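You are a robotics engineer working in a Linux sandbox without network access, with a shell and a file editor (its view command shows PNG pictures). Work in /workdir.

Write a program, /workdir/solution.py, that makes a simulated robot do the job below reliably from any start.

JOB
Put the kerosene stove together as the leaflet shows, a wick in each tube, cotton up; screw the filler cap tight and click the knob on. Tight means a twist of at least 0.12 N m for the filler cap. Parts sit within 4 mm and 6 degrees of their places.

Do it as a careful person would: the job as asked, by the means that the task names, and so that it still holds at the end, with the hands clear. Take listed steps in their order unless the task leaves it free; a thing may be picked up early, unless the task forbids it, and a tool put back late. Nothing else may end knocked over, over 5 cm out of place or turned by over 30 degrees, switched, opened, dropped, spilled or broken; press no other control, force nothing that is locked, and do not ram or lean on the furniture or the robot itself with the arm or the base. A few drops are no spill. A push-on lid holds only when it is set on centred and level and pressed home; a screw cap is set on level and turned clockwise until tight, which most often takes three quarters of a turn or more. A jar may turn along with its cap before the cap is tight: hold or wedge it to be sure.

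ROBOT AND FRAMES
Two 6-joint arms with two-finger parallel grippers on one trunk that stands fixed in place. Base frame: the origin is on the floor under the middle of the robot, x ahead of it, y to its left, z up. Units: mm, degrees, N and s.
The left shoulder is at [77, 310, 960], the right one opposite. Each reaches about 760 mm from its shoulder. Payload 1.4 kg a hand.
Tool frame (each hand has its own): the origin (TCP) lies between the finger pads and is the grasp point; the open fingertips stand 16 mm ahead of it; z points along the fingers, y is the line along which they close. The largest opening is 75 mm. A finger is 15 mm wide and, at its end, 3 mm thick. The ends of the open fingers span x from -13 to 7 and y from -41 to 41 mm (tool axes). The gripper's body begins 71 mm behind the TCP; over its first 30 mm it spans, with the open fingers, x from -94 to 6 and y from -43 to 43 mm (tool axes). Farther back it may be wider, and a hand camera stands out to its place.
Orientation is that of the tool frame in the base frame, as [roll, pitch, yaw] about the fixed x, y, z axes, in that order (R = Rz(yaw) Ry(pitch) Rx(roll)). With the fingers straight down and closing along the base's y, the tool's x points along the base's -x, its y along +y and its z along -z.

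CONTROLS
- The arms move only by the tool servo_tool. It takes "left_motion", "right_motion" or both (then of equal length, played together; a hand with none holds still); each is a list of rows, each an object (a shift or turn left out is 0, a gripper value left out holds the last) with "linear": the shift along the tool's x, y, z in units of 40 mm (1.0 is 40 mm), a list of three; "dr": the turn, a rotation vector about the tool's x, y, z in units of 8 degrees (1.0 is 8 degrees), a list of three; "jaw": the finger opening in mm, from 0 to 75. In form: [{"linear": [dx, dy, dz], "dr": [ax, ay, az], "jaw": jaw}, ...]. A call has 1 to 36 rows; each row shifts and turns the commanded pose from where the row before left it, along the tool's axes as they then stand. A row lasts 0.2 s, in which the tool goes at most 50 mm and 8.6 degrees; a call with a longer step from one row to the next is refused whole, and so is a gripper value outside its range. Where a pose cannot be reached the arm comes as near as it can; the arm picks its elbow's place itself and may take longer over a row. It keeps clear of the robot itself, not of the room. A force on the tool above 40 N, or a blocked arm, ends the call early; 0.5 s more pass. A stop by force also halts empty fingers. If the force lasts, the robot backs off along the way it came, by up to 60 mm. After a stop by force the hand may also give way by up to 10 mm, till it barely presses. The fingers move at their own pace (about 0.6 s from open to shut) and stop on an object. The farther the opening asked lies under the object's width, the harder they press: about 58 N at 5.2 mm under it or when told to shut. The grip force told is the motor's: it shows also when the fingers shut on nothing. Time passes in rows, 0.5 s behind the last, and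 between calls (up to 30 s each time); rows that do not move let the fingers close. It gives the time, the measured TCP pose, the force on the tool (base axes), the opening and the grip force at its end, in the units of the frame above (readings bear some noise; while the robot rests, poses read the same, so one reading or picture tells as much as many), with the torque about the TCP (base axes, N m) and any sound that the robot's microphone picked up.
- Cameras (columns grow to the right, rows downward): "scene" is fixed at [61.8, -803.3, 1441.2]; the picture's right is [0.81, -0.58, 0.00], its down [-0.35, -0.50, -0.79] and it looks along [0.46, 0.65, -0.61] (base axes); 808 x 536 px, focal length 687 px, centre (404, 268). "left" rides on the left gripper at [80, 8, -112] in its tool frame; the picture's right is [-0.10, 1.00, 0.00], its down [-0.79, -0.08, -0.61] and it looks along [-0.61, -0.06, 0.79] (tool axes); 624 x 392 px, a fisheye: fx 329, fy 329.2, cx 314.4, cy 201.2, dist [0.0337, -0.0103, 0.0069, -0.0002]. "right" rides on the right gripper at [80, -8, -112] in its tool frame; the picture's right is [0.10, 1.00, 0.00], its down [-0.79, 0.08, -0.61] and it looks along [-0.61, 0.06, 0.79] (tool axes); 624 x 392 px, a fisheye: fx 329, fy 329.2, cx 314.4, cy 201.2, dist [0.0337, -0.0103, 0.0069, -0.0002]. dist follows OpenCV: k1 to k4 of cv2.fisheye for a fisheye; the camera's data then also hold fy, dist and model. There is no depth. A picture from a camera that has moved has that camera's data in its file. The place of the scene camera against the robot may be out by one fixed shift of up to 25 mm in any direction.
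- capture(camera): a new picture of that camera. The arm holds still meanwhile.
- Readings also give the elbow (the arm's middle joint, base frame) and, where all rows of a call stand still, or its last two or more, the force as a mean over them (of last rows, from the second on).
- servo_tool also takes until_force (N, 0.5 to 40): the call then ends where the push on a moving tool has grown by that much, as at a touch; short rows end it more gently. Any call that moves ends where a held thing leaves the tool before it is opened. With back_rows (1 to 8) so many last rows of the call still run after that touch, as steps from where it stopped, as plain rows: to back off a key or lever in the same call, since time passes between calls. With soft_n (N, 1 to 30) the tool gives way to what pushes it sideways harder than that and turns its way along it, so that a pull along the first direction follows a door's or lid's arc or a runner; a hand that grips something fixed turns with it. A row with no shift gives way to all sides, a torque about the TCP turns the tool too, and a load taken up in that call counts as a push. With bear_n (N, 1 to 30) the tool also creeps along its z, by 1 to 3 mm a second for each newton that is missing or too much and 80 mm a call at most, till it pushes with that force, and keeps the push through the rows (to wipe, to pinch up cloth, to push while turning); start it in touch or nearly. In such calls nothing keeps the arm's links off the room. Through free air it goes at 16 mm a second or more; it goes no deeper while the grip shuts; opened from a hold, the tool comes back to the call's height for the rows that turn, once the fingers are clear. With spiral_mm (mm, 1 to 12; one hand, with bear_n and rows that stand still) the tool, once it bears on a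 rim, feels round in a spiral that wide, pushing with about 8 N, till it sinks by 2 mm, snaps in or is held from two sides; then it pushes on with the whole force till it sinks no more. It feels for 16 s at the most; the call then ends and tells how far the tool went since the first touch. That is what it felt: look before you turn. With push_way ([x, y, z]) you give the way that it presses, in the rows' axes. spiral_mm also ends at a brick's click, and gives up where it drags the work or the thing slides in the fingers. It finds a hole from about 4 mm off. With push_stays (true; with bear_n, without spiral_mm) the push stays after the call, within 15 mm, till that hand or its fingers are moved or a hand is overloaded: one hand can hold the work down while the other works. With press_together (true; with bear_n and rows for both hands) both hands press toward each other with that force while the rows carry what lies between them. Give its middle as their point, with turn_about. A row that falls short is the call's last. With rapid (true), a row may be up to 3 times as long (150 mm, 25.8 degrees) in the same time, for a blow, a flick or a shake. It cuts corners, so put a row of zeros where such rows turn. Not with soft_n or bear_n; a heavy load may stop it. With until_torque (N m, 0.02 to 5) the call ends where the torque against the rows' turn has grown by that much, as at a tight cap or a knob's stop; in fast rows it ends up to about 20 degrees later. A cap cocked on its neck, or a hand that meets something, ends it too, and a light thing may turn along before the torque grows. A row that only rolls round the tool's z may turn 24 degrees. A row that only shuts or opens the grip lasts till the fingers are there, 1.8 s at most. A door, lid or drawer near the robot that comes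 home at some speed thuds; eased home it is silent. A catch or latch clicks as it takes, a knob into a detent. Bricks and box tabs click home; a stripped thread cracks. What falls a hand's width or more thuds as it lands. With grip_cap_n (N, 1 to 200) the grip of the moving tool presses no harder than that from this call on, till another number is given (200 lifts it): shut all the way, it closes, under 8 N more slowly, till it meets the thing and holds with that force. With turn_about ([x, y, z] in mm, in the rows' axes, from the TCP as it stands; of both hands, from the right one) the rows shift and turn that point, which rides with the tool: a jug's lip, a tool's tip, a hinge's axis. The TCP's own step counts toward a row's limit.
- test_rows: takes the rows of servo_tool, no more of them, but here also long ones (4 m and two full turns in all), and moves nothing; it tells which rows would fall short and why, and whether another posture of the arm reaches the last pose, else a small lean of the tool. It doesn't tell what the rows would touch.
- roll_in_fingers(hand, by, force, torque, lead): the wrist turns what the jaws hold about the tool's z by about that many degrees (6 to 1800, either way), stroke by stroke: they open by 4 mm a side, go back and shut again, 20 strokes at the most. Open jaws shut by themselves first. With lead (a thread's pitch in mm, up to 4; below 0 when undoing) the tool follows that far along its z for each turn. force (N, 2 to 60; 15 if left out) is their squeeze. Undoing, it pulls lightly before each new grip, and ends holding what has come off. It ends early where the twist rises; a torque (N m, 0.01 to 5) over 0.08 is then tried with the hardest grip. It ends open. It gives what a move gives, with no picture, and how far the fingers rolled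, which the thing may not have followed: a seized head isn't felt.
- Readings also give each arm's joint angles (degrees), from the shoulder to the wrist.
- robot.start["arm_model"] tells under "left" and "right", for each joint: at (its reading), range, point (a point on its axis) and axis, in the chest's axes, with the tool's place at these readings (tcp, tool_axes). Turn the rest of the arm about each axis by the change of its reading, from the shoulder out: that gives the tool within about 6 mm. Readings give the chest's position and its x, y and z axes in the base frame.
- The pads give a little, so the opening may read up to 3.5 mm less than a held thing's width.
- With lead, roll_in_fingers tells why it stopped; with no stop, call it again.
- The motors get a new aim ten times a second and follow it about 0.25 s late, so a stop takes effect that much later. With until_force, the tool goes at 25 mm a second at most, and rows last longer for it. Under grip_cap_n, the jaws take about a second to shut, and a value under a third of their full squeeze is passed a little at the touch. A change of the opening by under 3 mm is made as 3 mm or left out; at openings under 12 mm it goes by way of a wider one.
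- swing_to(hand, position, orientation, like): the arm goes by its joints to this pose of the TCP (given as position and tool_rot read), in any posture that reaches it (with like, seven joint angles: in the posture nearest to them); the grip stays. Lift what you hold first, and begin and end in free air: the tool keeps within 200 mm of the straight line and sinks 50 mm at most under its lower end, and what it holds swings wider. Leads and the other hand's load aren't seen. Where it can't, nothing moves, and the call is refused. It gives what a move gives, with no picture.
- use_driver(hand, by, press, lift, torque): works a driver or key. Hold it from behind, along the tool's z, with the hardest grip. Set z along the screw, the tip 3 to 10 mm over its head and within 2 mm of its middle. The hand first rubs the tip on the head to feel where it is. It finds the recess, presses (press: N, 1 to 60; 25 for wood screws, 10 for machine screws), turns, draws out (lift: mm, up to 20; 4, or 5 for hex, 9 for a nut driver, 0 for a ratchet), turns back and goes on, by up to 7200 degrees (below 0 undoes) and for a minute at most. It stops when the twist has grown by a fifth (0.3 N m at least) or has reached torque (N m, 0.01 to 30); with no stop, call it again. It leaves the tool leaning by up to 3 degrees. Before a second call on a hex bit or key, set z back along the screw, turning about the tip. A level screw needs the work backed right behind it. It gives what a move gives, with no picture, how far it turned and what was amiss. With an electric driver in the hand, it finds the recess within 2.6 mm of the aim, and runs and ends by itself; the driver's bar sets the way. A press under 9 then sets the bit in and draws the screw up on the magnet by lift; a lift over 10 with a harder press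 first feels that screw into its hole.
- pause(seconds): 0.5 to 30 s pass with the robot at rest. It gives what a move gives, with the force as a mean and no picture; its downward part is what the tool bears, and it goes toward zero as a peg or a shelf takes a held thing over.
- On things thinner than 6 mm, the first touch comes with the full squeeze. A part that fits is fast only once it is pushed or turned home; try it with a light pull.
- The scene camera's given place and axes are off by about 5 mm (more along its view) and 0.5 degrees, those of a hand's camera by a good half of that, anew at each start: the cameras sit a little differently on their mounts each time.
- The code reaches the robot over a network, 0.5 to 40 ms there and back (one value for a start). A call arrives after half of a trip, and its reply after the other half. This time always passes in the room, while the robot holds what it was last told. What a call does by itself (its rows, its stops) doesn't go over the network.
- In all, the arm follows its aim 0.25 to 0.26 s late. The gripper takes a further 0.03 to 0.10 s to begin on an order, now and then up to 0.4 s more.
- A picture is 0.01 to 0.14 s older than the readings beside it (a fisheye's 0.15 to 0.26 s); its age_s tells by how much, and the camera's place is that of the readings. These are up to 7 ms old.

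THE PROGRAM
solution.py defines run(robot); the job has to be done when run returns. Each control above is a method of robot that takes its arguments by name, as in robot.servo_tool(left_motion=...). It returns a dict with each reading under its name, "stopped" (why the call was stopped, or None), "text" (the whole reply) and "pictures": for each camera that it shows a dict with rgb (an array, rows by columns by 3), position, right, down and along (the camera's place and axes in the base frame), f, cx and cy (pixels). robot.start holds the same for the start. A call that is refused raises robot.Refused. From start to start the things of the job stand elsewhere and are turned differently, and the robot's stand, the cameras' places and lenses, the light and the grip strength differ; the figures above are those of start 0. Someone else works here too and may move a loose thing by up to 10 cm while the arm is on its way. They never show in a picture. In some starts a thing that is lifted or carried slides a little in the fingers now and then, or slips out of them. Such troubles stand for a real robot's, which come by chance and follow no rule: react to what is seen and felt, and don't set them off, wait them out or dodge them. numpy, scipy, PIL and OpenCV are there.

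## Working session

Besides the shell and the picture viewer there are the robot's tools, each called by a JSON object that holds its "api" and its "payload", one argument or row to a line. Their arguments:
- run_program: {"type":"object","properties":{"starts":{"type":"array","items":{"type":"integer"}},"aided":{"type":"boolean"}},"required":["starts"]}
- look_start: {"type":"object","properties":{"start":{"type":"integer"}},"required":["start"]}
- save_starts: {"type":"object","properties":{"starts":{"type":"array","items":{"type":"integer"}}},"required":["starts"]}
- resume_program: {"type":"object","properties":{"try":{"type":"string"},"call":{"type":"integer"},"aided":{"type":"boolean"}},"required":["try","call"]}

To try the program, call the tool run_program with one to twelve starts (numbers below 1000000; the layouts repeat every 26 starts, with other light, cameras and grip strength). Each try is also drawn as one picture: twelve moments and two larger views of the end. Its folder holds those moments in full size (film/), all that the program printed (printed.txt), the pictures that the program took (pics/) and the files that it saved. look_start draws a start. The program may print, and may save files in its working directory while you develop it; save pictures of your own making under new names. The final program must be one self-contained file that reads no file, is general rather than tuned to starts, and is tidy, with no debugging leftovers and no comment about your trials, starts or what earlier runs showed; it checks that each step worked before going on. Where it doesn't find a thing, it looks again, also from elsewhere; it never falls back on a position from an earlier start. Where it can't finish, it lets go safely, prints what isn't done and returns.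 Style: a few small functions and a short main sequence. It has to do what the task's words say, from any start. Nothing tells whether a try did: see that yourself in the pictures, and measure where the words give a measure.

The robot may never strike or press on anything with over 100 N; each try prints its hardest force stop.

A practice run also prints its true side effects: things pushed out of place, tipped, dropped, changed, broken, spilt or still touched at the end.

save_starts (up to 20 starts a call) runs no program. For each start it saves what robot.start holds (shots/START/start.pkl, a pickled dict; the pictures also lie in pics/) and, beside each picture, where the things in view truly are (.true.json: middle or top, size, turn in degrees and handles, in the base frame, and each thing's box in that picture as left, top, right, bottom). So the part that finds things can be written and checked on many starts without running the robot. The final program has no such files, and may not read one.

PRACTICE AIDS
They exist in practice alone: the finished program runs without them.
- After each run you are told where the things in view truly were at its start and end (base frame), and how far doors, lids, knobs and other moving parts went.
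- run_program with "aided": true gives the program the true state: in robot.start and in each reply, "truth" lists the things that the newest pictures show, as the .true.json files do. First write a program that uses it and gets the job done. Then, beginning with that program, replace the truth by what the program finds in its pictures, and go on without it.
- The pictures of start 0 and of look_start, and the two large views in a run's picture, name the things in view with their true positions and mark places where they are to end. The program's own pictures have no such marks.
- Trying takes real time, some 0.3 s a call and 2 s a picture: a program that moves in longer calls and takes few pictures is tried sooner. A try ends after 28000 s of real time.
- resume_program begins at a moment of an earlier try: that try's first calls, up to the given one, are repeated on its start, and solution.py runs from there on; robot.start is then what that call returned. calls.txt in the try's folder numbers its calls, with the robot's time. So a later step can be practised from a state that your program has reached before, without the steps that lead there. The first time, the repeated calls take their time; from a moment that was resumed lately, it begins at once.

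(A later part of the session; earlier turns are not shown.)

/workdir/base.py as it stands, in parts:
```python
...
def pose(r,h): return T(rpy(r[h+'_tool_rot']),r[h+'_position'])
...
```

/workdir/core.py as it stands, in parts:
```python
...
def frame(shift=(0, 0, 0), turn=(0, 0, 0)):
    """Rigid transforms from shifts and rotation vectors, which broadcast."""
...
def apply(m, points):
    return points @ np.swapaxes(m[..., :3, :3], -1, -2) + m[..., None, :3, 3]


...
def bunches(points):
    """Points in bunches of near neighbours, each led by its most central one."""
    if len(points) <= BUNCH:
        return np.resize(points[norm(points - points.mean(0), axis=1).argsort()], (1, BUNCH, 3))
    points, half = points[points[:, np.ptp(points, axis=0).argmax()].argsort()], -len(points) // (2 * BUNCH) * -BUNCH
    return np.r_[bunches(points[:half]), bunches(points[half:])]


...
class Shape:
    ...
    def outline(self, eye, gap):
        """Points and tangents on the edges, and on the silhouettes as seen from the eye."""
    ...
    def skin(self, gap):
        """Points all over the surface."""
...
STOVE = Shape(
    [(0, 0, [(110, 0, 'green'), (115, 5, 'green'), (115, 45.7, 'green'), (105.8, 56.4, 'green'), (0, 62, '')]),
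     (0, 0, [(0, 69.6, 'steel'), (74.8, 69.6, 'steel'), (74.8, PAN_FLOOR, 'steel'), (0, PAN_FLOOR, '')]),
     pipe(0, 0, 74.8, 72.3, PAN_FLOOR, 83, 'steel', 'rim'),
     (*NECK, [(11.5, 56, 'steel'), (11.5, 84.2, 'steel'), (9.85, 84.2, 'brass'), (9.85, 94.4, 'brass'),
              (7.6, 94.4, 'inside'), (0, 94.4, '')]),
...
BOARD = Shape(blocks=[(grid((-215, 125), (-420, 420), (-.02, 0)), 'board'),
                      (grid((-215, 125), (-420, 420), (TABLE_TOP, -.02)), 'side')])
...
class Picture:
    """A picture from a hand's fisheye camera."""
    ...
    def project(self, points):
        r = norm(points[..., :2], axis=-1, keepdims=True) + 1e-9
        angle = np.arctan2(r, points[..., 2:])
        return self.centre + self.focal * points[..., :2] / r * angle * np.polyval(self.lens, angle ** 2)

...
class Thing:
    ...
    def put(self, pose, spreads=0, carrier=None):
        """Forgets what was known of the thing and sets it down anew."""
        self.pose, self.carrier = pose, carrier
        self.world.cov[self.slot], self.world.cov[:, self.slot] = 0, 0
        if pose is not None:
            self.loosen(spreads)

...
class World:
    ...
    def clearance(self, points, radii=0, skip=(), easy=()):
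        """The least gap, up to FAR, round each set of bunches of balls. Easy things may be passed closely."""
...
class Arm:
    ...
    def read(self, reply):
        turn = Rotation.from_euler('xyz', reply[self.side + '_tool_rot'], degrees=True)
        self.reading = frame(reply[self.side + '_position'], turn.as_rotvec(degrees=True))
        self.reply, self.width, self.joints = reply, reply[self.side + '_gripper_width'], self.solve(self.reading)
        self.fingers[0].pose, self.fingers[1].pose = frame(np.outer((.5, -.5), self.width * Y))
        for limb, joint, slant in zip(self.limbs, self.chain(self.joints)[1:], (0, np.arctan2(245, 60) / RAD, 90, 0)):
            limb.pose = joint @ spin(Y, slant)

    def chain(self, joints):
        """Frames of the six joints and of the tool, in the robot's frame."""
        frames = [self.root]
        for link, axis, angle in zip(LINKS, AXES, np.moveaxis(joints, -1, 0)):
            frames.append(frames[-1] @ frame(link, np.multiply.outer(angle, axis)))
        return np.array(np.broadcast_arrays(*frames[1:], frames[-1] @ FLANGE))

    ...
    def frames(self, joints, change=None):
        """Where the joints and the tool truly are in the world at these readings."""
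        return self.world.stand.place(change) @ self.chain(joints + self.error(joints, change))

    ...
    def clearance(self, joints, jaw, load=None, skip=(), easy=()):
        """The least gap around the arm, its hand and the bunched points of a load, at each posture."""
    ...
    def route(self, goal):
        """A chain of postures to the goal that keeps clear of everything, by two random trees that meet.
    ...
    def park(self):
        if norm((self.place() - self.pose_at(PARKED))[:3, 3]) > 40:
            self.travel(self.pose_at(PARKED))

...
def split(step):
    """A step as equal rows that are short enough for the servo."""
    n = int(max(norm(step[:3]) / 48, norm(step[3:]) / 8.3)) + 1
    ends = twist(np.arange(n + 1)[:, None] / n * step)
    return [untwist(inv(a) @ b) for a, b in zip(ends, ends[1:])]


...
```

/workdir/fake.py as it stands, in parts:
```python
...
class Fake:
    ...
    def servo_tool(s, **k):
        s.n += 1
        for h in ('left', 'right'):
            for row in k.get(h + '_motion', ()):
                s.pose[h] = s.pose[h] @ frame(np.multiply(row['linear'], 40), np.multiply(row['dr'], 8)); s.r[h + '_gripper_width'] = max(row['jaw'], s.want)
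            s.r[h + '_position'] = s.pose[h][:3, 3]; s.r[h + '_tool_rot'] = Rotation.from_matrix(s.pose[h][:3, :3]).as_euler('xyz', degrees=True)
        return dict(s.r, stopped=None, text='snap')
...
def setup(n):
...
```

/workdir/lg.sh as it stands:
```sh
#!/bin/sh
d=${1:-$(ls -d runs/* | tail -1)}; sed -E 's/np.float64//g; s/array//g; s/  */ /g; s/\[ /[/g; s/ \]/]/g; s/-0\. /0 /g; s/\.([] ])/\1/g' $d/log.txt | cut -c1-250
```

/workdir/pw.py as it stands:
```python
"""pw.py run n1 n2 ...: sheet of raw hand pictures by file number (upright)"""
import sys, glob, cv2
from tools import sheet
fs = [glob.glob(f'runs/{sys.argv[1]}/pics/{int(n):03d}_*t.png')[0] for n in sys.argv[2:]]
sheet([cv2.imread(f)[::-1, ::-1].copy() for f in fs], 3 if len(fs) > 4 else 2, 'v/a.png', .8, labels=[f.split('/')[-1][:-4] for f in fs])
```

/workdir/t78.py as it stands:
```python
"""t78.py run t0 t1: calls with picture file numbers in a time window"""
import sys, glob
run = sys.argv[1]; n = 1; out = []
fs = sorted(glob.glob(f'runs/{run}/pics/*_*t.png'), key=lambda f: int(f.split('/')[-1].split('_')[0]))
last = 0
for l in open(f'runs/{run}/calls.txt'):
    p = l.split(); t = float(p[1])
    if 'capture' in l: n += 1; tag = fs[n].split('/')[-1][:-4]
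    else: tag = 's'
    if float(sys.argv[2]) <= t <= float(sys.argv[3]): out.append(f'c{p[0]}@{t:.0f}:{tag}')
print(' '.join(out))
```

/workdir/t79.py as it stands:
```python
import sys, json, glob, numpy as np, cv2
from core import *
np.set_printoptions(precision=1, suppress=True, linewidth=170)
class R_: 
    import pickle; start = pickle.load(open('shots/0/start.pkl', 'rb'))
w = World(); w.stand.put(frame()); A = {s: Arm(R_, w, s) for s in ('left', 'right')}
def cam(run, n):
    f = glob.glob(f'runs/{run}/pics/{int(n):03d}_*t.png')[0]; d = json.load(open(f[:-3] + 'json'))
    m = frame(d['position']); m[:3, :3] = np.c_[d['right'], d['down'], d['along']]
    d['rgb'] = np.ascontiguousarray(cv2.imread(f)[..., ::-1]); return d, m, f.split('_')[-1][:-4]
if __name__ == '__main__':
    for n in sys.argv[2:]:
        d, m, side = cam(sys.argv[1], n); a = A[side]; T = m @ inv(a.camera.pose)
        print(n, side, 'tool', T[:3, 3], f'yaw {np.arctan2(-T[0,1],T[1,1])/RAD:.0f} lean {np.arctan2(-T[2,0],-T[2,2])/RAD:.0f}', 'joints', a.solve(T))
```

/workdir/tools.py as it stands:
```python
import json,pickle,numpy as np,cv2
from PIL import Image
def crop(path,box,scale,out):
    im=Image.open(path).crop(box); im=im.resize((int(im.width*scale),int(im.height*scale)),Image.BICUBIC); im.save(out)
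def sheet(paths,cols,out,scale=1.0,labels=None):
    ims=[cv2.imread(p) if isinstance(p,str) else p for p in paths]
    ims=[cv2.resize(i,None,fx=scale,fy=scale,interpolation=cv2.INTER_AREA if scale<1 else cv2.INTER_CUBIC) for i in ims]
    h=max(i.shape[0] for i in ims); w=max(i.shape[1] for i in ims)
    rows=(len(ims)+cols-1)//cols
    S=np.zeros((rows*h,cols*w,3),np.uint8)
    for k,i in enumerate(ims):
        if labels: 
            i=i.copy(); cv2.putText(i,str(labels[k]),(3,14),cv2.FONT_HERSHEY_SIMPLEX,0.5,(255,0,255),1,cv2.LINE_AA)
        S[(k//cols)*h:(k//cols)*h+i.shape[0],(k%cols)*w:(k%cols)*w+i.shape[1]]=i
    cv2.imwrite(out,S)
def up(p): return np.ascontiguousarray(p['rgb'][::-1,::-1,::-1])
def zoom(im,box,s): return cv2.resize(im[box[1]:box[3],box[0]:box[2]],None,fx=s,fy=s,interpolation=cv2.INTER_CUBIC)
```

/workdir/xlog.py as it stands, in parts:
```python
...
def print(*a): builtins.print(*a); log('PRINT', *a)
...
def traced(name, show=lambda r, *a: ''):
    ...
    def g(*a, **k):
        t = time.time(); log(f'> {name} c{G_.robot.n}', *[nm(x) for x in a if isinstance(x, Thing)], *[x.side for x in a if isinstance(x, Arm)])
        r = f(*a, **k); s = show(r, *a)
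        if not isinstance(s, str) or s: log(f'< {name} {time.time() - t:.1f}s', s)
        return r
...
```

View /workdir/v/a.png

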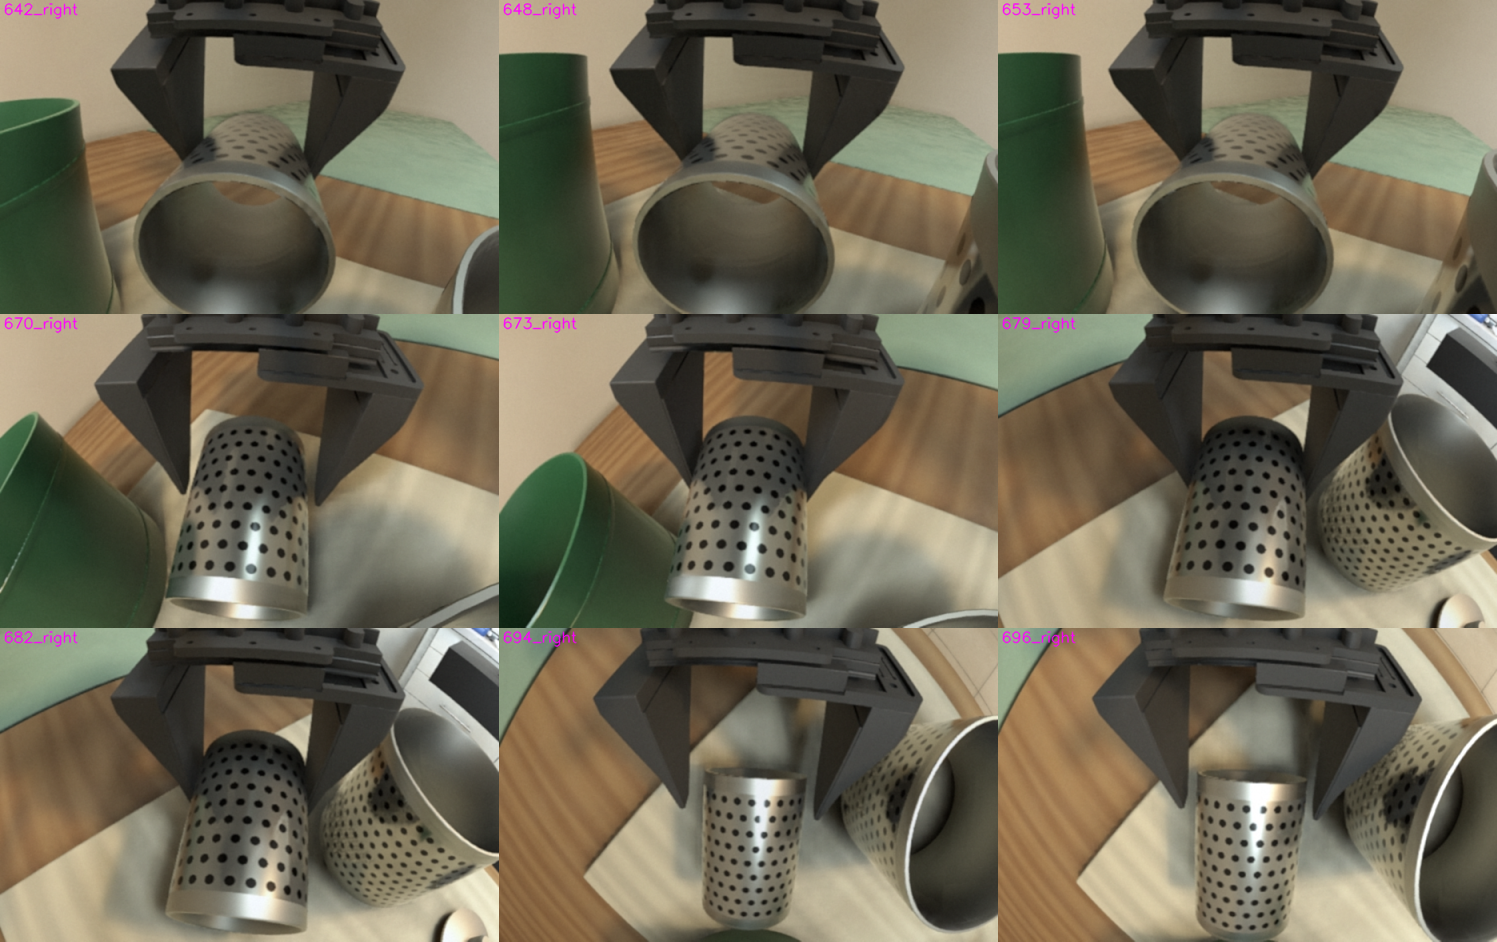

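```bash
cd /workdir && cat > t80.py <<'EOF'
import sys, time
from fake import *
import core
robot, world, parts = setup(22)
for p in parts[:10]: p.put(p.seat, 0, p.base)
inner = parts[10]; arm = world.arms[1]; world.arms[0].park()
def setj(arm, j):
    T = arm.chain(np.array(j, float))[-1]; robot.pose[arm.side] = T; arm.order = T; arm.read(robot.servo_tool(**{arm.side + '_motion': [{'linear': [0,0,0], 'dr': [0,0,0], 'jaw': arm.jaw}]}))
arm.jaw = 58; setj(arm, [-35.3, 48.8, 0.8, 27., 44.9, 105.7])
goal = np.array([25.5, 40.4, -32.5, 39.4, -16.4, 16.8])
G = arm.frames(goal)[-1]
inner.put(inv(G) @ frame((0, 0, 75.5 + 71)), 0, arm); arm.load = inner
print('in hand', inner.pose[:3, 3], inner.pose[:3, 2], 'S', world.stand.pose[:3, 3])
arm.jaw = 0
load = bunches(apply(inner.pose, inner.shape.skin(8)))
print('room', arm.clearance(np.array([arm.joints, goal]), arm.jaw, load))
others = [t for t in world.things if t is not world.stove]
for seed in range(14):
    world.rng = np.random.default_rng(seed); t = time.time()
    c = arm.route(goal)
    J = np.concatenate([np.linspace(a, b, 30) for a, b in zip(c, c[1:])])
    g1 = arm.clearance(J, 58, None, others); g2 = arm.clearance(J, 58, load, others)
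    F = arm.frames(J)[-1]
    print(seed, len(c), f'{time.time() - t:.1f}s', 'hand-stove', g1.min().round(), 'at', F[g1.argmin(), :3, 3], 'with load', g2.min().round(), 'at', F[g2.argmin(), :3, 3], [arm.frames(j)[-1][:3, 3].round().tolist() for j in c[1:-1]])
EOF
OMP_NUM_THREADS=1 python3 t80.py
```

```text
in hand [64.7  5.6 55.9] [-0.7 -0.  -0.7] S [-585.   80. -752.]
room [37.2 19.7]
0 5 0.7s hand-stove 50.0 at [ -54.4 -372.5   79.3] with load 31.0 at [ 22.7 -79.1 248.5] [[-70.0, -333.0, 321.0], [31.0, -117.0, 246.0], [-4.0, 1.0, 264.0]]
1 5 1.0s hand-stove 50.0 at [ -54.4 -372.5   79.3] with load 26.0 at [-13.2 -30.8 304.7] [[-94.0, -336.0, 226.0], [-73.0, -320.0, 353.0], [-34.0, -49.0, 346.0]]
2 4 0.9s hand-stove 50.0 at [ -54.4 -372.5   79.3] with load 36.0 at [-27.8 -26.3 287.4] [[-157.0, -324.0, 320.0], [-75.0, -50.0, 344.0]]
3 5 0.5s hand-stove 50.0 at [ -54.4 -372.5   79.3] with load 34.0 at [-18.6 -33.6 316.8] [[-65.0, -351.0, 294.0], [-62.0, -66.0, 353.0], [1.0, -15.0, 297.0]]
4 5 0.6s hand-stove 50.0 at [ -54.4 -372.5   79.3] with load 27.0 at [-45.5 -43.7 316.2] [[-83.0, -382.0, 136.0], [-98.0, -148.0, 374.0], [-41.0, -23.0, 311.0]]
5 5 0.9s hand-stove 50.0 at [ -54.4 -372.5   79.3] with load 33.0 at [-43.  -52.4 325.9] [[-84.0, -346.0, 230.0], [-77.0, -200.0, 371.0], [-45.0, -8.0, 318.0]]
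6 4 0.6s hand-stove 50.0 at [ -54.4 -372.5   79.3] with load 30.0 at [-37.8 -24.9 301.6] [[-77.0, -397.0, 301.0], [-108.0, -53.0, 374.0]]
7 6 0.6s hand-stove 50.0 at [ -54.4 -372.5   79.3] with load 26.0 at [ -1.1 -43.2 306.2] [[-61.0, -366.0, 128.0], [-23.0, -362.0, 252.0], [-48.0, -273.0, 339.0], [-14.0, -62.0, 337.0]]
8 5 0.8s hand-stove 50.0 at [ -54.4 -372.5   79.3] with load 42.0 at [-21.5 -17.  299.7] [[-50.0, -378.0, 164.0], [-86.0, -247.0, 481.0], [-54.0, -30.0, 351.0]]
9 4 0.7s hand-stove 50.0 at [ -54.4 -372.5   79.3] with load 25.0 at [ -8.3 -41.6 306.8] [[-73.0, -385.0, 277.0], [-39.0, -83.0, 381.0]]
10 4 0.4s hand-stove 50.0 at [ -54.4 -372.5   79.3] with load 23.0 at [-15.  -33.2 302.1] [[-149.0, -340.0, 279.0], [-38.0, -54.0, 349.0]]
11 4 0.9s hand-stove 50.0 at [ -54.4 -372.5   79.3] with load 39.0 at [ 31.6 -55.3 248.1] [[-69.0, -350.0, 152.0], [67.0, -232.0, 311.0]]
12 5 0.5s hand-stove 50.0 at [ -54.4 -372.5   79.3] with load 33.0 at [-39.2 -16.9 303. ] [[-65.0, -418.0, 174.0], [-25.0, -188.0, 316.0], [-71.0, -28.0, 342.0]]
13 5 0.5s hand-stove 50.0 at [ -54.4 -372.5   79.3] with load 32.0 at [ 26.6 -23.7 290.3] [[-78.0, -383.0, 181.0], [-35.0, -137.0, 338.0], [28.0, -26.0, 295.0]]
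```

```bash
cd /workdir && python3 t78.py 047_start1012 380 1060; python3 t79.py 047_start1012 $(python3 t78.py 047_start1012 420 1060 | tr ' ' '\n' | grep '_' | sed 's/.*:\([0-9]*\)_.*/\1/')
```

```text
c113@380:s c114@383:s c115@385:s c116@387:s c117@390:s c118@392:s c119@392:144_right c120@398:s c121@400:s c122@402:s c123@405:s c124@407:s c125@408:s c126@408:152_right c127@415:s c128@417:s c129@419:s c130@422:s c131@424:s c132@426:s c133@426:160_right c134@432:s c135@434:s c136@436:s c137@439:s c138@441:s c139@442:s c140@444:s c141@444:169_right c142@450:s c143@452:s c144@454:s c145@455:s c146@456:s c147@457:s c148@458:s c149@459:s c150@460:s c151@461:s c152@463:s c153@463:181_right c154@467:s c155@503:s c156@503:186_right c157@505:s c158@506:s c159@508:s c160@510:s c161@517:s c162@519:s c163@520:s c164@528:s c165@528:195_right c166@536:s c167@536:198_right c168@569:s c169@570:s c170@572:s c171@580:s c172@580:s c173@582:s c174@584:s c175@621:s c176@621:209_right c177@624:s c178@625:s c179@626:s c180@628:s c181@636:s c182@637:s c183@639:s c184@646:s c185@646:218_left c186@652:s c187@652:220_left c188@688:s c189@696:s c190@696:224_right c191@698:s c192@700:s c193@708:s c194@709:s c195@711:s c196@727:s c197@727:232_left c198@730:s c199@732:s c200@739:s c201@740:s c202@742:s c203@780:s c204@781:s c205@783:s c206@790:s c207@792:s c208@793:s c209@831:s c210@831:247_right c211@833:s c212@835:s c213@843:s c214@844:s c215@845:s c216@847:s c217@858:s c218@858:255_right c219@860:s c220@862:s c221@867:s c222@868:s c223@870:s c224@908:s c225@908:263_right c226@910:s c227@912:s c228@920:s c229@921:s c230@922:s c231@924:s c232@949:s c233@949:271_right c234@951:s c235@953:s c236@960:s c237@962:s c238@963:s c239@1001:s c240@1001:279_right c241@1003:s c242@1005:s c243@1012:s c244@1013:s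 c245@1015:s c246@1039:s c247@1039:287_right c248@1042:s c249@1044:s c250@1049:s c251@1051:s c252@1052:s
160 right tool [388.5 -41.6 856.6] yaw -28 lean 46 joints [ 50.3  29.5  11.   37.6 -44.9  73.2]
169 right tool [391.1 -42.  857.2] yaw -28 lean 46 joints [ 50.   29.9  10.3  37.8 -45.   72.7]
181 right tool [396.5 -46.6 855.7] yaw 86 lean 46 joints [ 27.3  20.7  27.   11.5  36.2 -50. ]
186 right tool [243.  -60.4 801. ] yaw 102 lean -34 joints [ 67.1  51.1  -2.2  69.4 -19.  -30.4]
195 right tool [ 234.7 -190.1  958.6] yaw 87 lean 21 joints [ 29.5 -22.2  36.6  62.   15.7 -56.3]
198 right tool [223.2 -79.7 932.8] yaw 52 lean 12 joints [53.8  0.1 24.4 53.8 -0.9  1.3]
209 right tool [242.  -59.7 799.6] yaw 104 lean -39 joints [ 68.5  55.8  -6.7  74.3 -21.8 -28.2]
218 left tool [233.5  54.4 928.2] yaw -87 lean 25 joints [-51.   -3.1  29.8  43.1 -14.8  32.7]
220 left tool [239.6 -33.5 916.3] yaw -80 lean 17 joints [-60.9  18.7   6.6  48.5  -6.5  17.9]
224 right tool [242.5 -60.4 801. ] yaw 103 lean -34 joints [ 67.6  50.9  -1.6  68.9 -19.8 -30.4]
232 left tool [254.3 -67.5 804.1] yaw -83 lean 34 joints [-59.   25.9  29.7   2.4 -12.9  19.8]
247 right tool [240.5 -61.3 796.8] yaw 104 lean -34 joints [ 68.   51.   -0.6  67.7 -20.1 -30. ]
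255 right tool [245.8 -72.2 797.4] yaw 3 lean -9 joints [42.2 30.6 22.  43.8  5.8 38.6]
263 right tool [240.4 -60.5 796.9] yaw 103 lean -34 joints [ 68.   50.9  -0.6  67.5 -20.  -29.7]
271 right tool [246.4 -66.1 802.5] yaw 93 lean 6 joints [ 55.3  20.7  32.7  30.6   2.2 -37.3]
279 right tool [241.3 -60.8 796.4] yaw 103 lean -34 joints [ 67.9  51.1  -0.6  67.5 -20.2 -29.9]
287 right tool [244.4 -67.2 801.5] yaw 43 lean -3 joints [50.5 29.9 20.3 43.1  0.2  7. ]
```

```bash
cd /workdir && python3 pw.py 047_start1012 186 195 198 218 220 224 232 255 271
```

```text
(no output)
```

View /workdir/v/a.png

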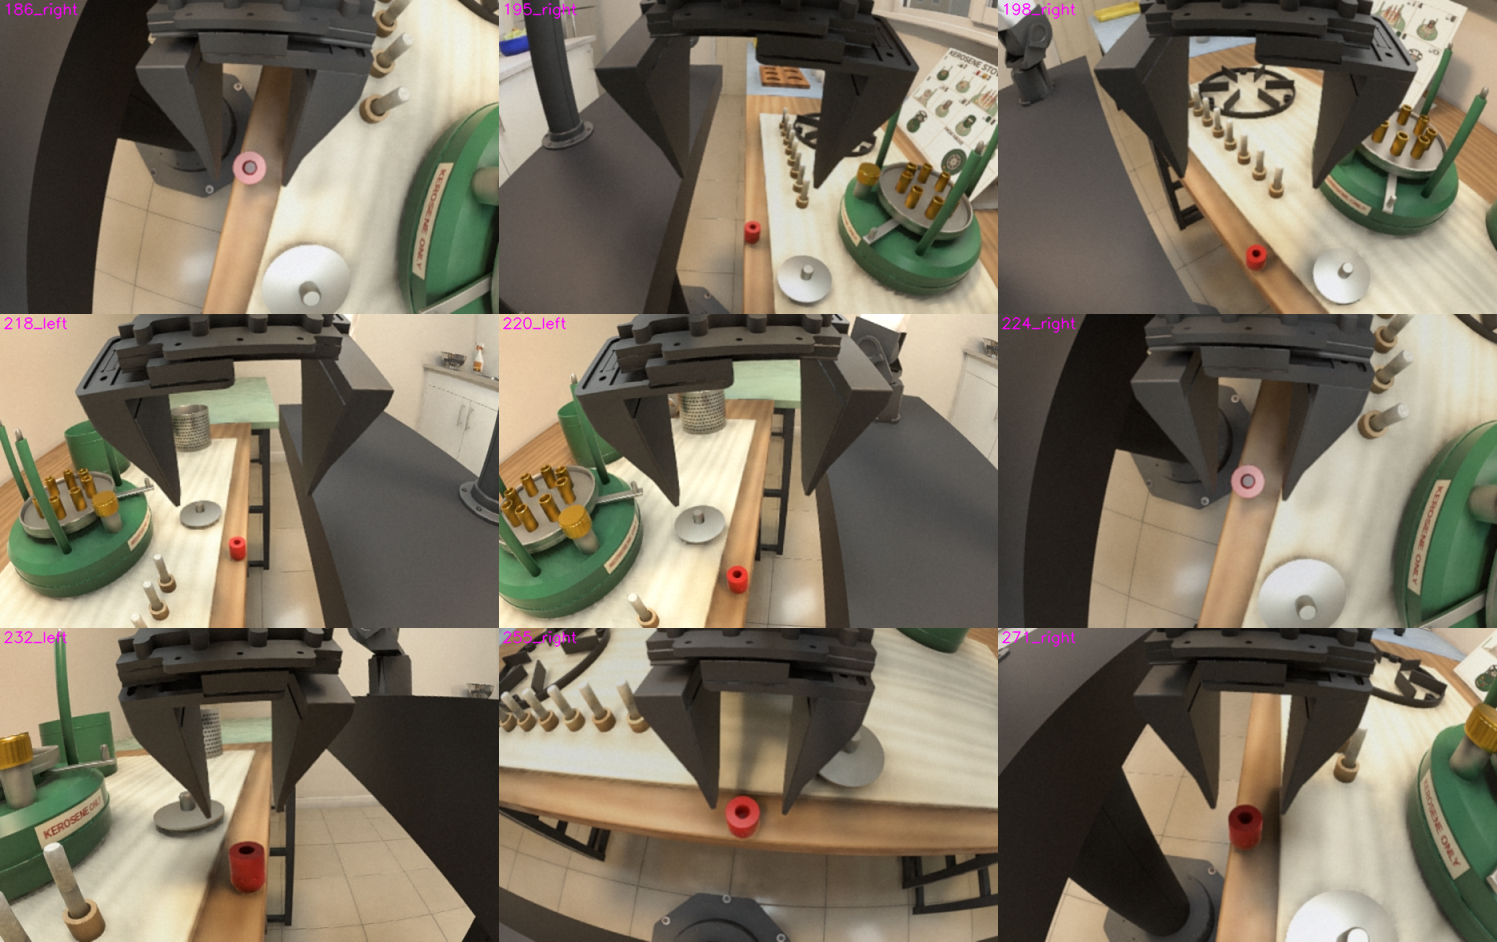

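```bash
cd /workdir && python3 t78.py 047_start1010 1824 2300 | tr ' ' '\n' | grep '_' | sed 's/c[0-9]*@//' | tr '\n' ' '; echo; python3 t78.py 047_start1009 1800 2030 | tr ' ' '\n' | sed 's/c[0-9]*@//' | tr '\n' ' '; cat runs/045_start1004/printed.txt; ls runs/046_start1004 runs/046_start1004/pics; python3 t78.py 045_start1004 1500 1900 | tr ' ' '\n' | grep _ | sed 's/c[0-9]*@//' | tr '\n' ' '
```

```text
1824:739_left 1824:740_right 1838:745_left 1839:746_right 1853:751_left 1853:752_right 1867:757_left 1868:758_right 1894:766_right 1909:772_right 1923:778_right 1936:783_right 1950:788_right 1954:791_right 1969:797_right 1983:802_right 1996:807_right 2010:812_right 2014:815_right 2029:822_right 2042:827_right 2056:832_right 2069:837_right 2073:840_right 2089:846_right 2102:851_right 2116:856_right 2129:862_right 2133:865_right 2148:871_right 2162:876_right 2175:881_right 2189:886_right 2193:889_right 2208:895_right 2222:900_right 2235:905_right 2248:911_right 2252:914_right 2268:920_right 2281:925_right 2294:930_right 
1803:s 1803:728_left 1812:s 1816:s 1816:732_right 1822:s 1822:734_right 1825:s 1825:736_right 1829:s 1829:738_right 1835:s 1835:740_right 1841:s 1845:s 1845:743_left 1851:s 1851:745_left 1855:s 1855:747_left 1862:s 1867:s 1867:750_right 1873:s 1873:752_right 1879:s 1879:754_right 1882:s 1882:756_right 1886:s 1886:758_right 1894:s 1894:760_right 1900:s 1905:s 1905:763_left 1910:s 1910:766_left 1916:s 1920:s 1920:769_right 1924:s 1926:s 1930:s 1932:s 1933:s 1937:s 1937:776_right 1941:s 1941:778_right 1947:s 1951:s 1951:781_left 1959:s 1959:783_left 1967:s 1971:s 1971:786_right 1976:s 1976:788_right 1981:s 1981:790_right 1987:s 1987:792_right 1994:s 1994:794_right 2000:s 2000:796_right 2007:s 2014:s 2014:800_left 2020:s 2020:802_left 2026:s 2030:s 2030:805_right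 the outer sleeve cannot be lined up; trying again
runs/046_start1004:
calls.txt
film
film.png
pics
printed.txt
solution.py

runs/046_start1004/pics:
655_scene.json
655_scene.png
1508:607_right 1517:611_right 1522:614_right 1537:617_left 1538:618_right 1545:621_left 1546:622_right 1550:624_left 1551:625_right 1561:630_left 1561:631_right 1567:633_left 1568:634_right 1575:638_left 1576:639_right 1589:642_right 1592:644_right 1594:646_right 1603:651_right 1619:655_left 1621:656_right 1626:659_left 1628:660_right 1644:667_left 1645:668_right 1659:673_left 1660:674_right 1674:679_left 1675:680_right 1689:685_left 1690:686_right 1714:694_right 1729:701_right 1736:704_right 1755:712_right 1760:715_right 1769:719_right 1774:722_right 1790:726_left 1791:727_right 1807:733_left 1808:734_right 1816:737_left 1817:738_right 1824:742_left 1824:743_right 1837:748_left 1838:749_right 1843:751_left 1844:752_right 1850:755_left 1851:756_right 1858:760_left 1859:761_right 1872:764_right 1881:768_right 1889:772_right 1896:776_right 
```

```bash
cd /workdir && cat > pw2.py <<'EOF'
"""pw2.py run:n run:n ...: sheet of raw hand pictures"""
import sys, glob, cv2
from tools import sheet
fs = []
for a in sys.argv[1:]:
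    if ':' in a: run, a = a.split(':')
    fs.append(glob.glob(f'runs/{run}/pics/{int(a):03d}_*t.png')[0])
sheet([cv2.imread(f)[::-1, ::-1].copy() for f in fs], 4 if len(fs) > 9 else 3 if len(fs) > 4 else 2, 'v/a.png', .6 if len(fs) > 9 else .8, labels=[f.split('/')[1][-4:] + ' ' + f.split('/')[-1][:-4] for f in fs])
EOF
python3 pw2.py 047_start1010:757 758 766 788 791 815 045_start1004:651 655 656 685 686 694 047_start1009:743 750 758 769
```

```text
(no output)
```

View /workdir/v/a.png

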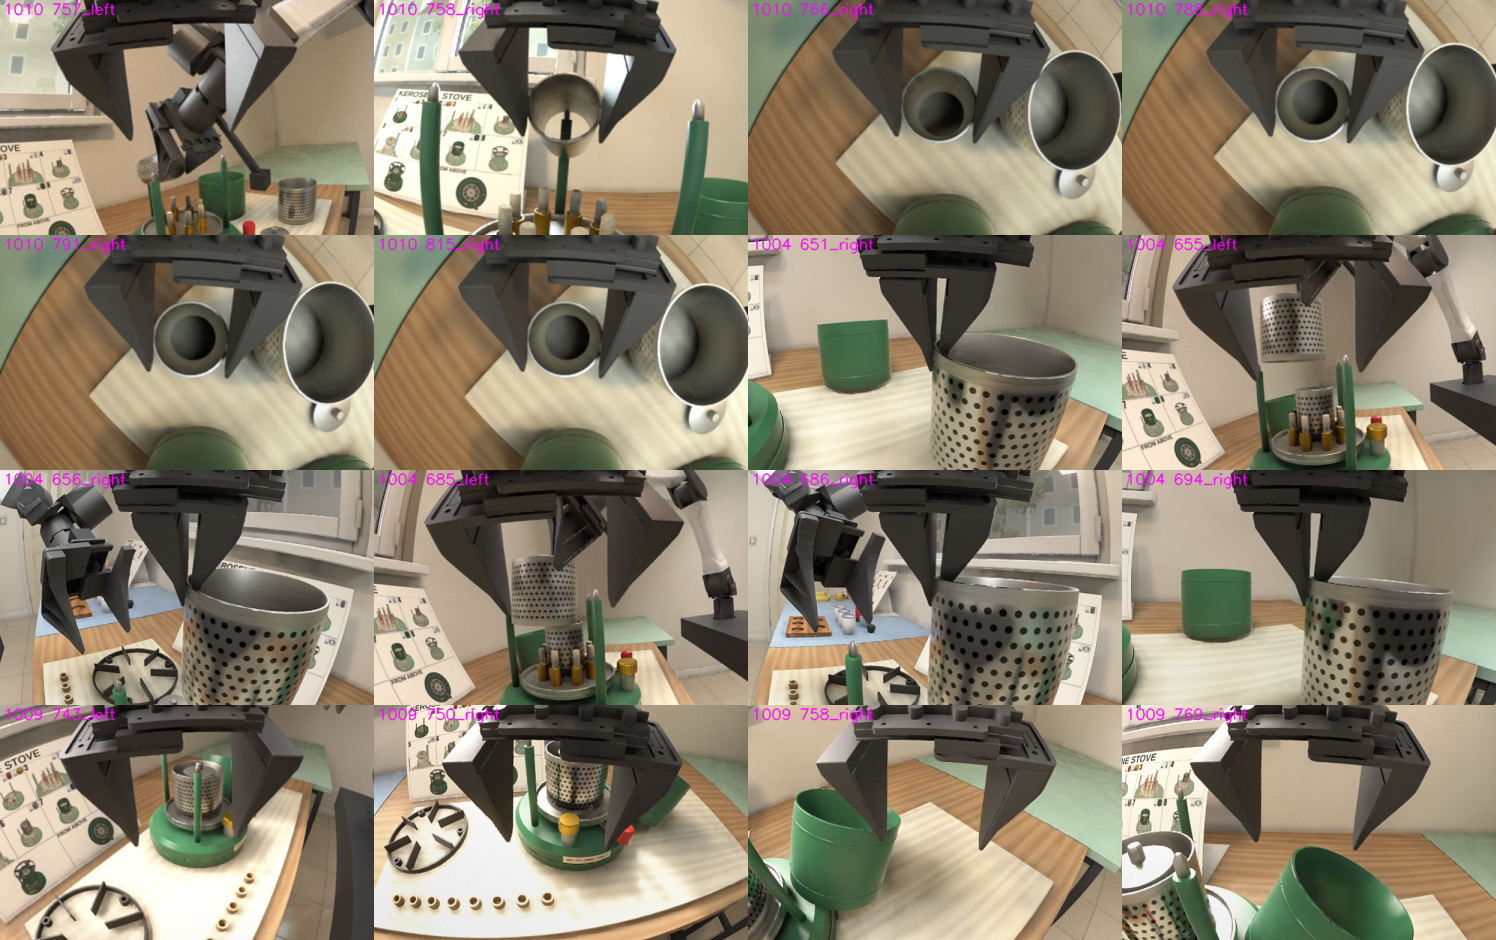

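```bash
cd /workdir && cat > t81.py <<'EOF'
from t79 import *
from tools import sheet
run = '047_start1010'; ims = []
for n in (620, 688, 702, 706, 766, 791):
    d, m, side = cam(run, n); pic = Picture(d, None); im = cv2.resize(d['rgb'][..., ::-1], None, fx=2, fy=2)
    for shape, P, col in ((STOVE, frame((585, -80, 752)), (0, 0, 255)), (STOVE, frame((551.5, -26, 752), -37 * Z), (255, 0, 0)), (BOARD, frame((585, -80, 752)), (0, 255, 255))):
        V = inv(m) @ P; pts = apply(V, shape.outline(inv(V)[:3, 3], 4)[0]); pts = pts[pts[:, 2] > 5]
        for p in pic.project(pts): cv2.circle(im, tuple(int(v) for v in 2 * p), 1, col, -1)
    ims.append(im[::-1, ::-1].copy())
sheet(ims, 3, 'v/a.png', .42, labels=['620', '688', '702', '706', '766', '791'])
EOF
python3 t81.py
```

```text
(no output)
```

View /workdir/v/a.png

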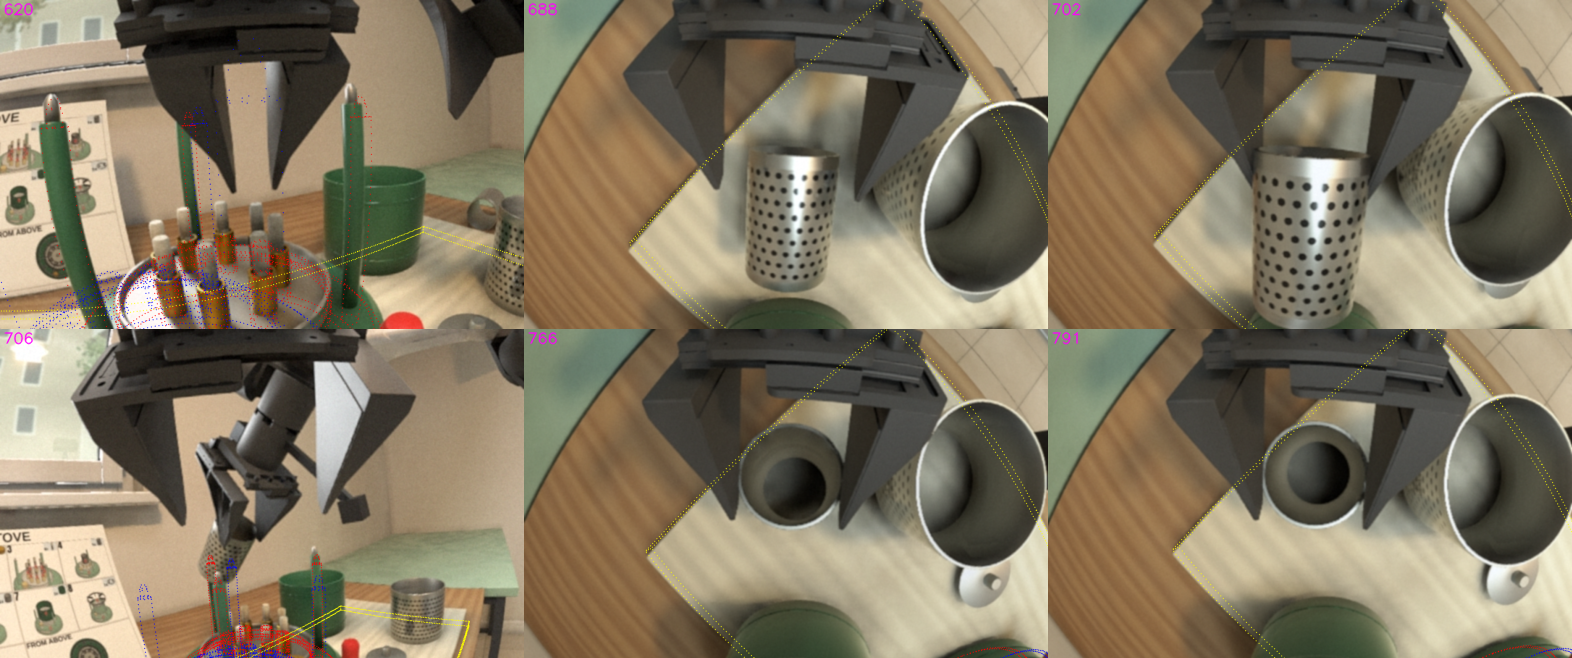

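```bash
cd /workdir && python3 t78.py 047_start1010 2400 2640 | tr ' ' '\n' | sed 's/c[0-9]*@//' | tr '\n' ' '; echo; python3 t79.py 047_start1010 $(python3 t78.py 047_start1010 2480 2640 | tr ' ' '\n' | grep '_' | sed 's/.*:\([0-9]*\)_.*/\1/')
```

```text
2400:s 2400:974_right 2404:s 2407:s 2410:s 2414:s 2414:979_right 2418:s 2421:s 2424:s 2427:s 2427:984_right 2429:s 2431:s 2431:987_right 2434:s 2437:s 2440:s 2443:s 2446:s 2447:993_right 2450:s 2451:s 2453:s 2459:s 2460:s 2462:s 2465:s 2465:1001_right 2473:s 2473:1003_right 2506:s 2506:1006_right 2509:s 2509:1008_right 2512:s 2515:s 2518:s 2521:s 2524:s 2524:1014_right 2527:s 2530:s 2536:s 2538:s 2538:1019_right 2548:s 2552:s 2558:s 2558:1023_left 2559:1024_right 2563:s 2566:s 2569:s 2572:s 2576:s 2576:1030_left 2576:1031_right 2579:s 2580:s 2582:s 2588:s 2589:s 2596:s 2596:1038_right 2599:s 2602:s 2605:s 2608:s 2611:s 2611:1044_right 2616:s 2619:s 2619:1047_right 2623:s 2624:s 2626:s 2628:s 2629:s 2635:s 
1006 right tool [ 535.8 -395.3  863.6] yaw 72 lean 36 joints [-18.7  51.5 -31.7  69.4  36.1 -90.3]
1008 right tool [ 533.6 -390.9  837.3] yaw 72 lean 36 joints [-18.4  51.7 -26.1  63.4  36.3 -90.4]
1014 right tool [ 530.3 -391.7  824.8] yaw 72 lean 37 joints [-18.7  52.2 -23.9  61.4  36.5 -90.7]
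1019 right tool [ 533.  -395.4  864.8] yaw 72 lean 36 joints [-19.   50.6 -30.2  68.9  36.4 -91.2]
1023 left tool [ 441.1   31.  1018.4] yaw -43 lean 55 joints [-32.2   5.7  15.1  14.6  -9.7   4.6]
1024 right tool [ 556.8  -87.4 1008.8] yaw 45 lean 36 joints [ 19.4  46.7 -54.   65.   17.2 -19.3]
1030 left tool [ 441.1   32.7 1017.2] yaw -42 lean 55 joints [-32.2   5.7  15.1  14.9  -9.3   4.6]
1031 right tool [564.3 -55.7 996.1] yaw 38 lean 38 joints [ 23.1  46.8 -50.1  57.   11.7  -9.5]
1038 right tool [ 534.5 -392.8  864.3] yaw 72 lean 29 joints [-16.1  45.8 -22.9  61.3  29.1 -88.3]
1044 right tool [ 533.3 -391.4  844.9] yaw 72 lean 29 joints [-16.   46.7 -20.1  57.7  29.2 -88. ]
1047 right tool [ 532.6 -390.2  845.1] yaw 72 lean 29 joints [-15.9  46.6 -19.8  57.7  29.2 -87.8]
```

```bash
cd /workdir && sed -i 's/for n in (620, 688, 702, 706, 766, 791):/NS = [int(a) for a in sys.argv[1:]]\nfor n in NS:/; s/labels=\[.620.*\])/labels=[str(n) for n in NS])/' t81.py && python3 t81.py 993 1001 1003 1019 1023 1024 1030 1031 1038
```

```text
(no output)
```

View /workdir/v/a.png

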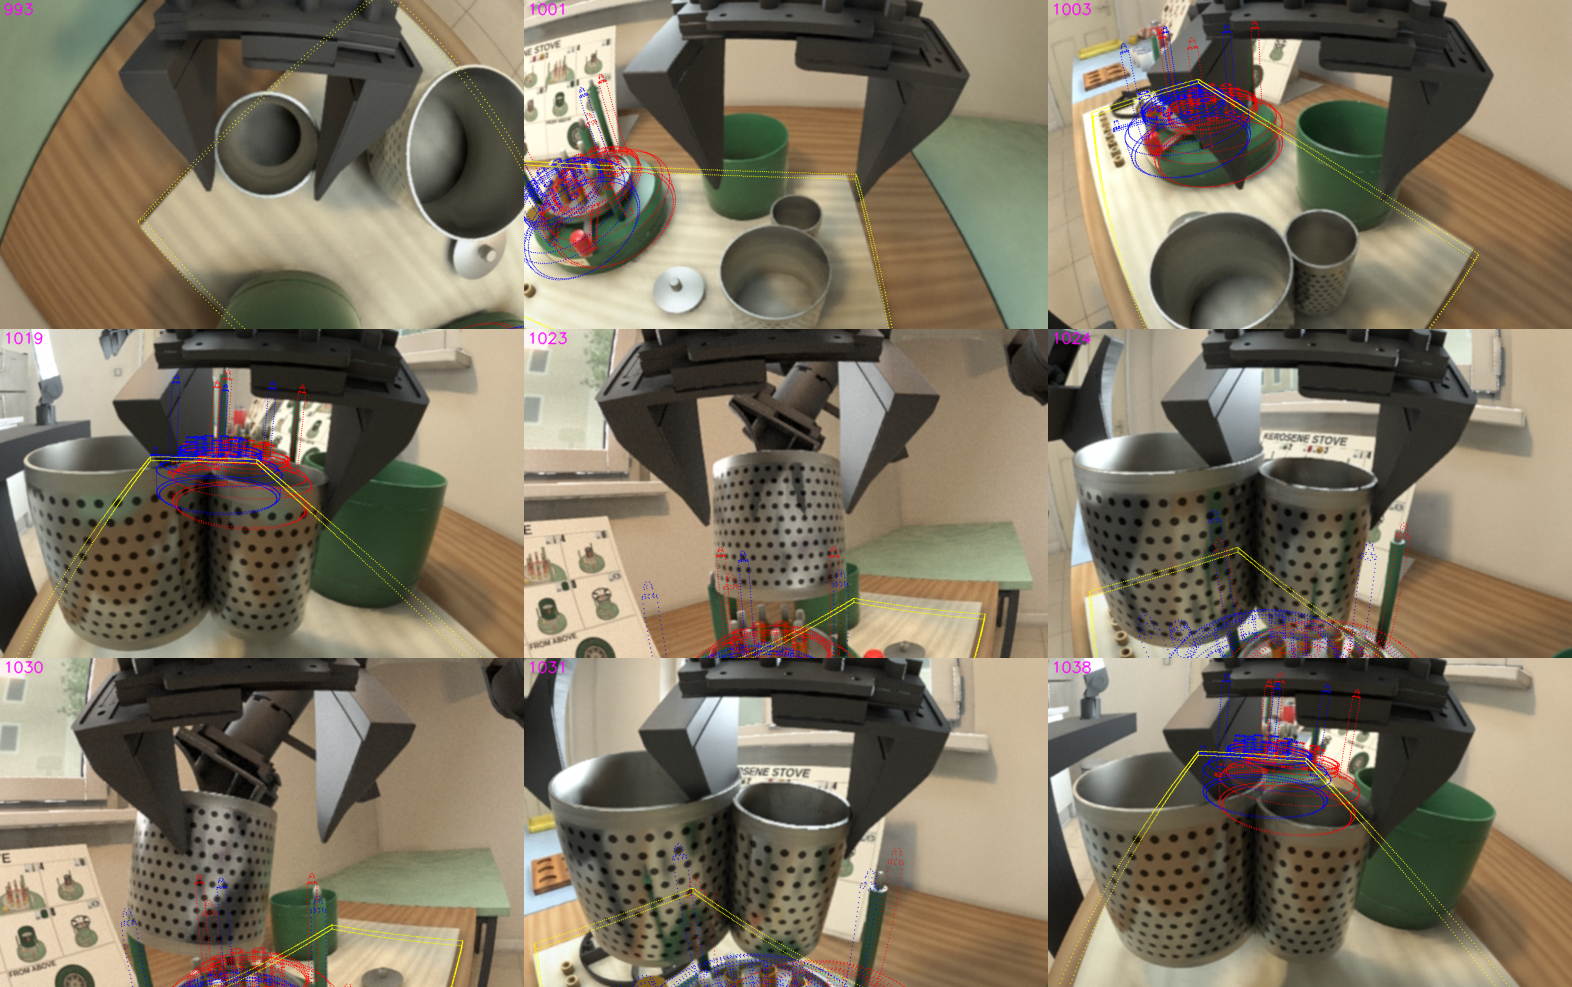

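```bash
cd /workdir && for d in runs/03[2-9]_* runs/04[0-4]_*; do [ -f $d/log.txt ] && ./lg.sh $d | awk -v d=${d#runs/} '/^> /{fn=$0} /^> (pick|insert|set_down)/{last=$0} /PRINT.*(held thing left|slips in)/{print d, "|", last, "|", substr($0,1,70)}'; done; grep -l "held thing\|slips" runs/04[57]*/printed.txt; python3 t78.py 047_start1009 1740 1803 | tr ' ' '\n' | sed 's/c[0-9]*@//' | tr '\n' ' '
```

```text
032_start116 | > insert c716 pan support left | PRINT the left arm was stopped: stopped in row 5 (left hand): the held
032_start116 | > pick c739 pan support left | PRINT the left arm was stopped: stopped in row 5 (left hand): the held
034_start140 | > set_down c513 wick 3 right | PRINT the right arm was stopped: stopped in row 36 (right hand): the h
035_start118 | > pick c672 heat shield right | PRINT the right arm was stopped: stopped in row 5 (right hand): the he
039_start246 | > insert c956 pan support left | PRINT the left arm was stopped: stopped in row 7 (left hand): the held
039_start246 | > pick c966 pan support left | PRINT the left arm was stopped: stopped in row 5 (left hand): the held
039_start250 | > pick c461 inner sleeve right | PRINT the right arm was stopped: stopped in row 5 (right hand): the he
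040_start282 | > set_down c502 inner sleeve right | PRINT the right arm was stopped: stopped in row 11 (right hand): the h
041_start282 | > pick c527 inner sleeve right | PRINT the right arm was stopped: stopped in row 6 (right hand): the he
041_start295 | > pick c1494 pan support left | PRINT the left arm was stopped: stopped in row 6 (left hand): the held
041_start310 | > insert c81 filler cap right | PRINT the right arm was stopped: stopped in row 6 (right hand): the he
044_start293 | > insert c530 flame spreader right | PRINT the right arm was stopped: stopped in row 7 (right hand): the he
runs/045_start1002/printed.txt
runs/045_start1005/printed.txt
runs/047_start1009/printed.txt
runs/047_start1010/printed.txt
runs/047_start1014/printed.txt
1744:s 1744:703_right 1747:s 1750:s 1753:s 1756:s 1756:708_right 1759:s 1759:710_right 1762:s 1764:s 1764:713_right 1768:s 1770:s 1772:s 1775:s 1777:s 1778:s 1782:s 1782:721_right 1787:s 1787:723_right 1793:s 1798:s 1798:726_left 
```

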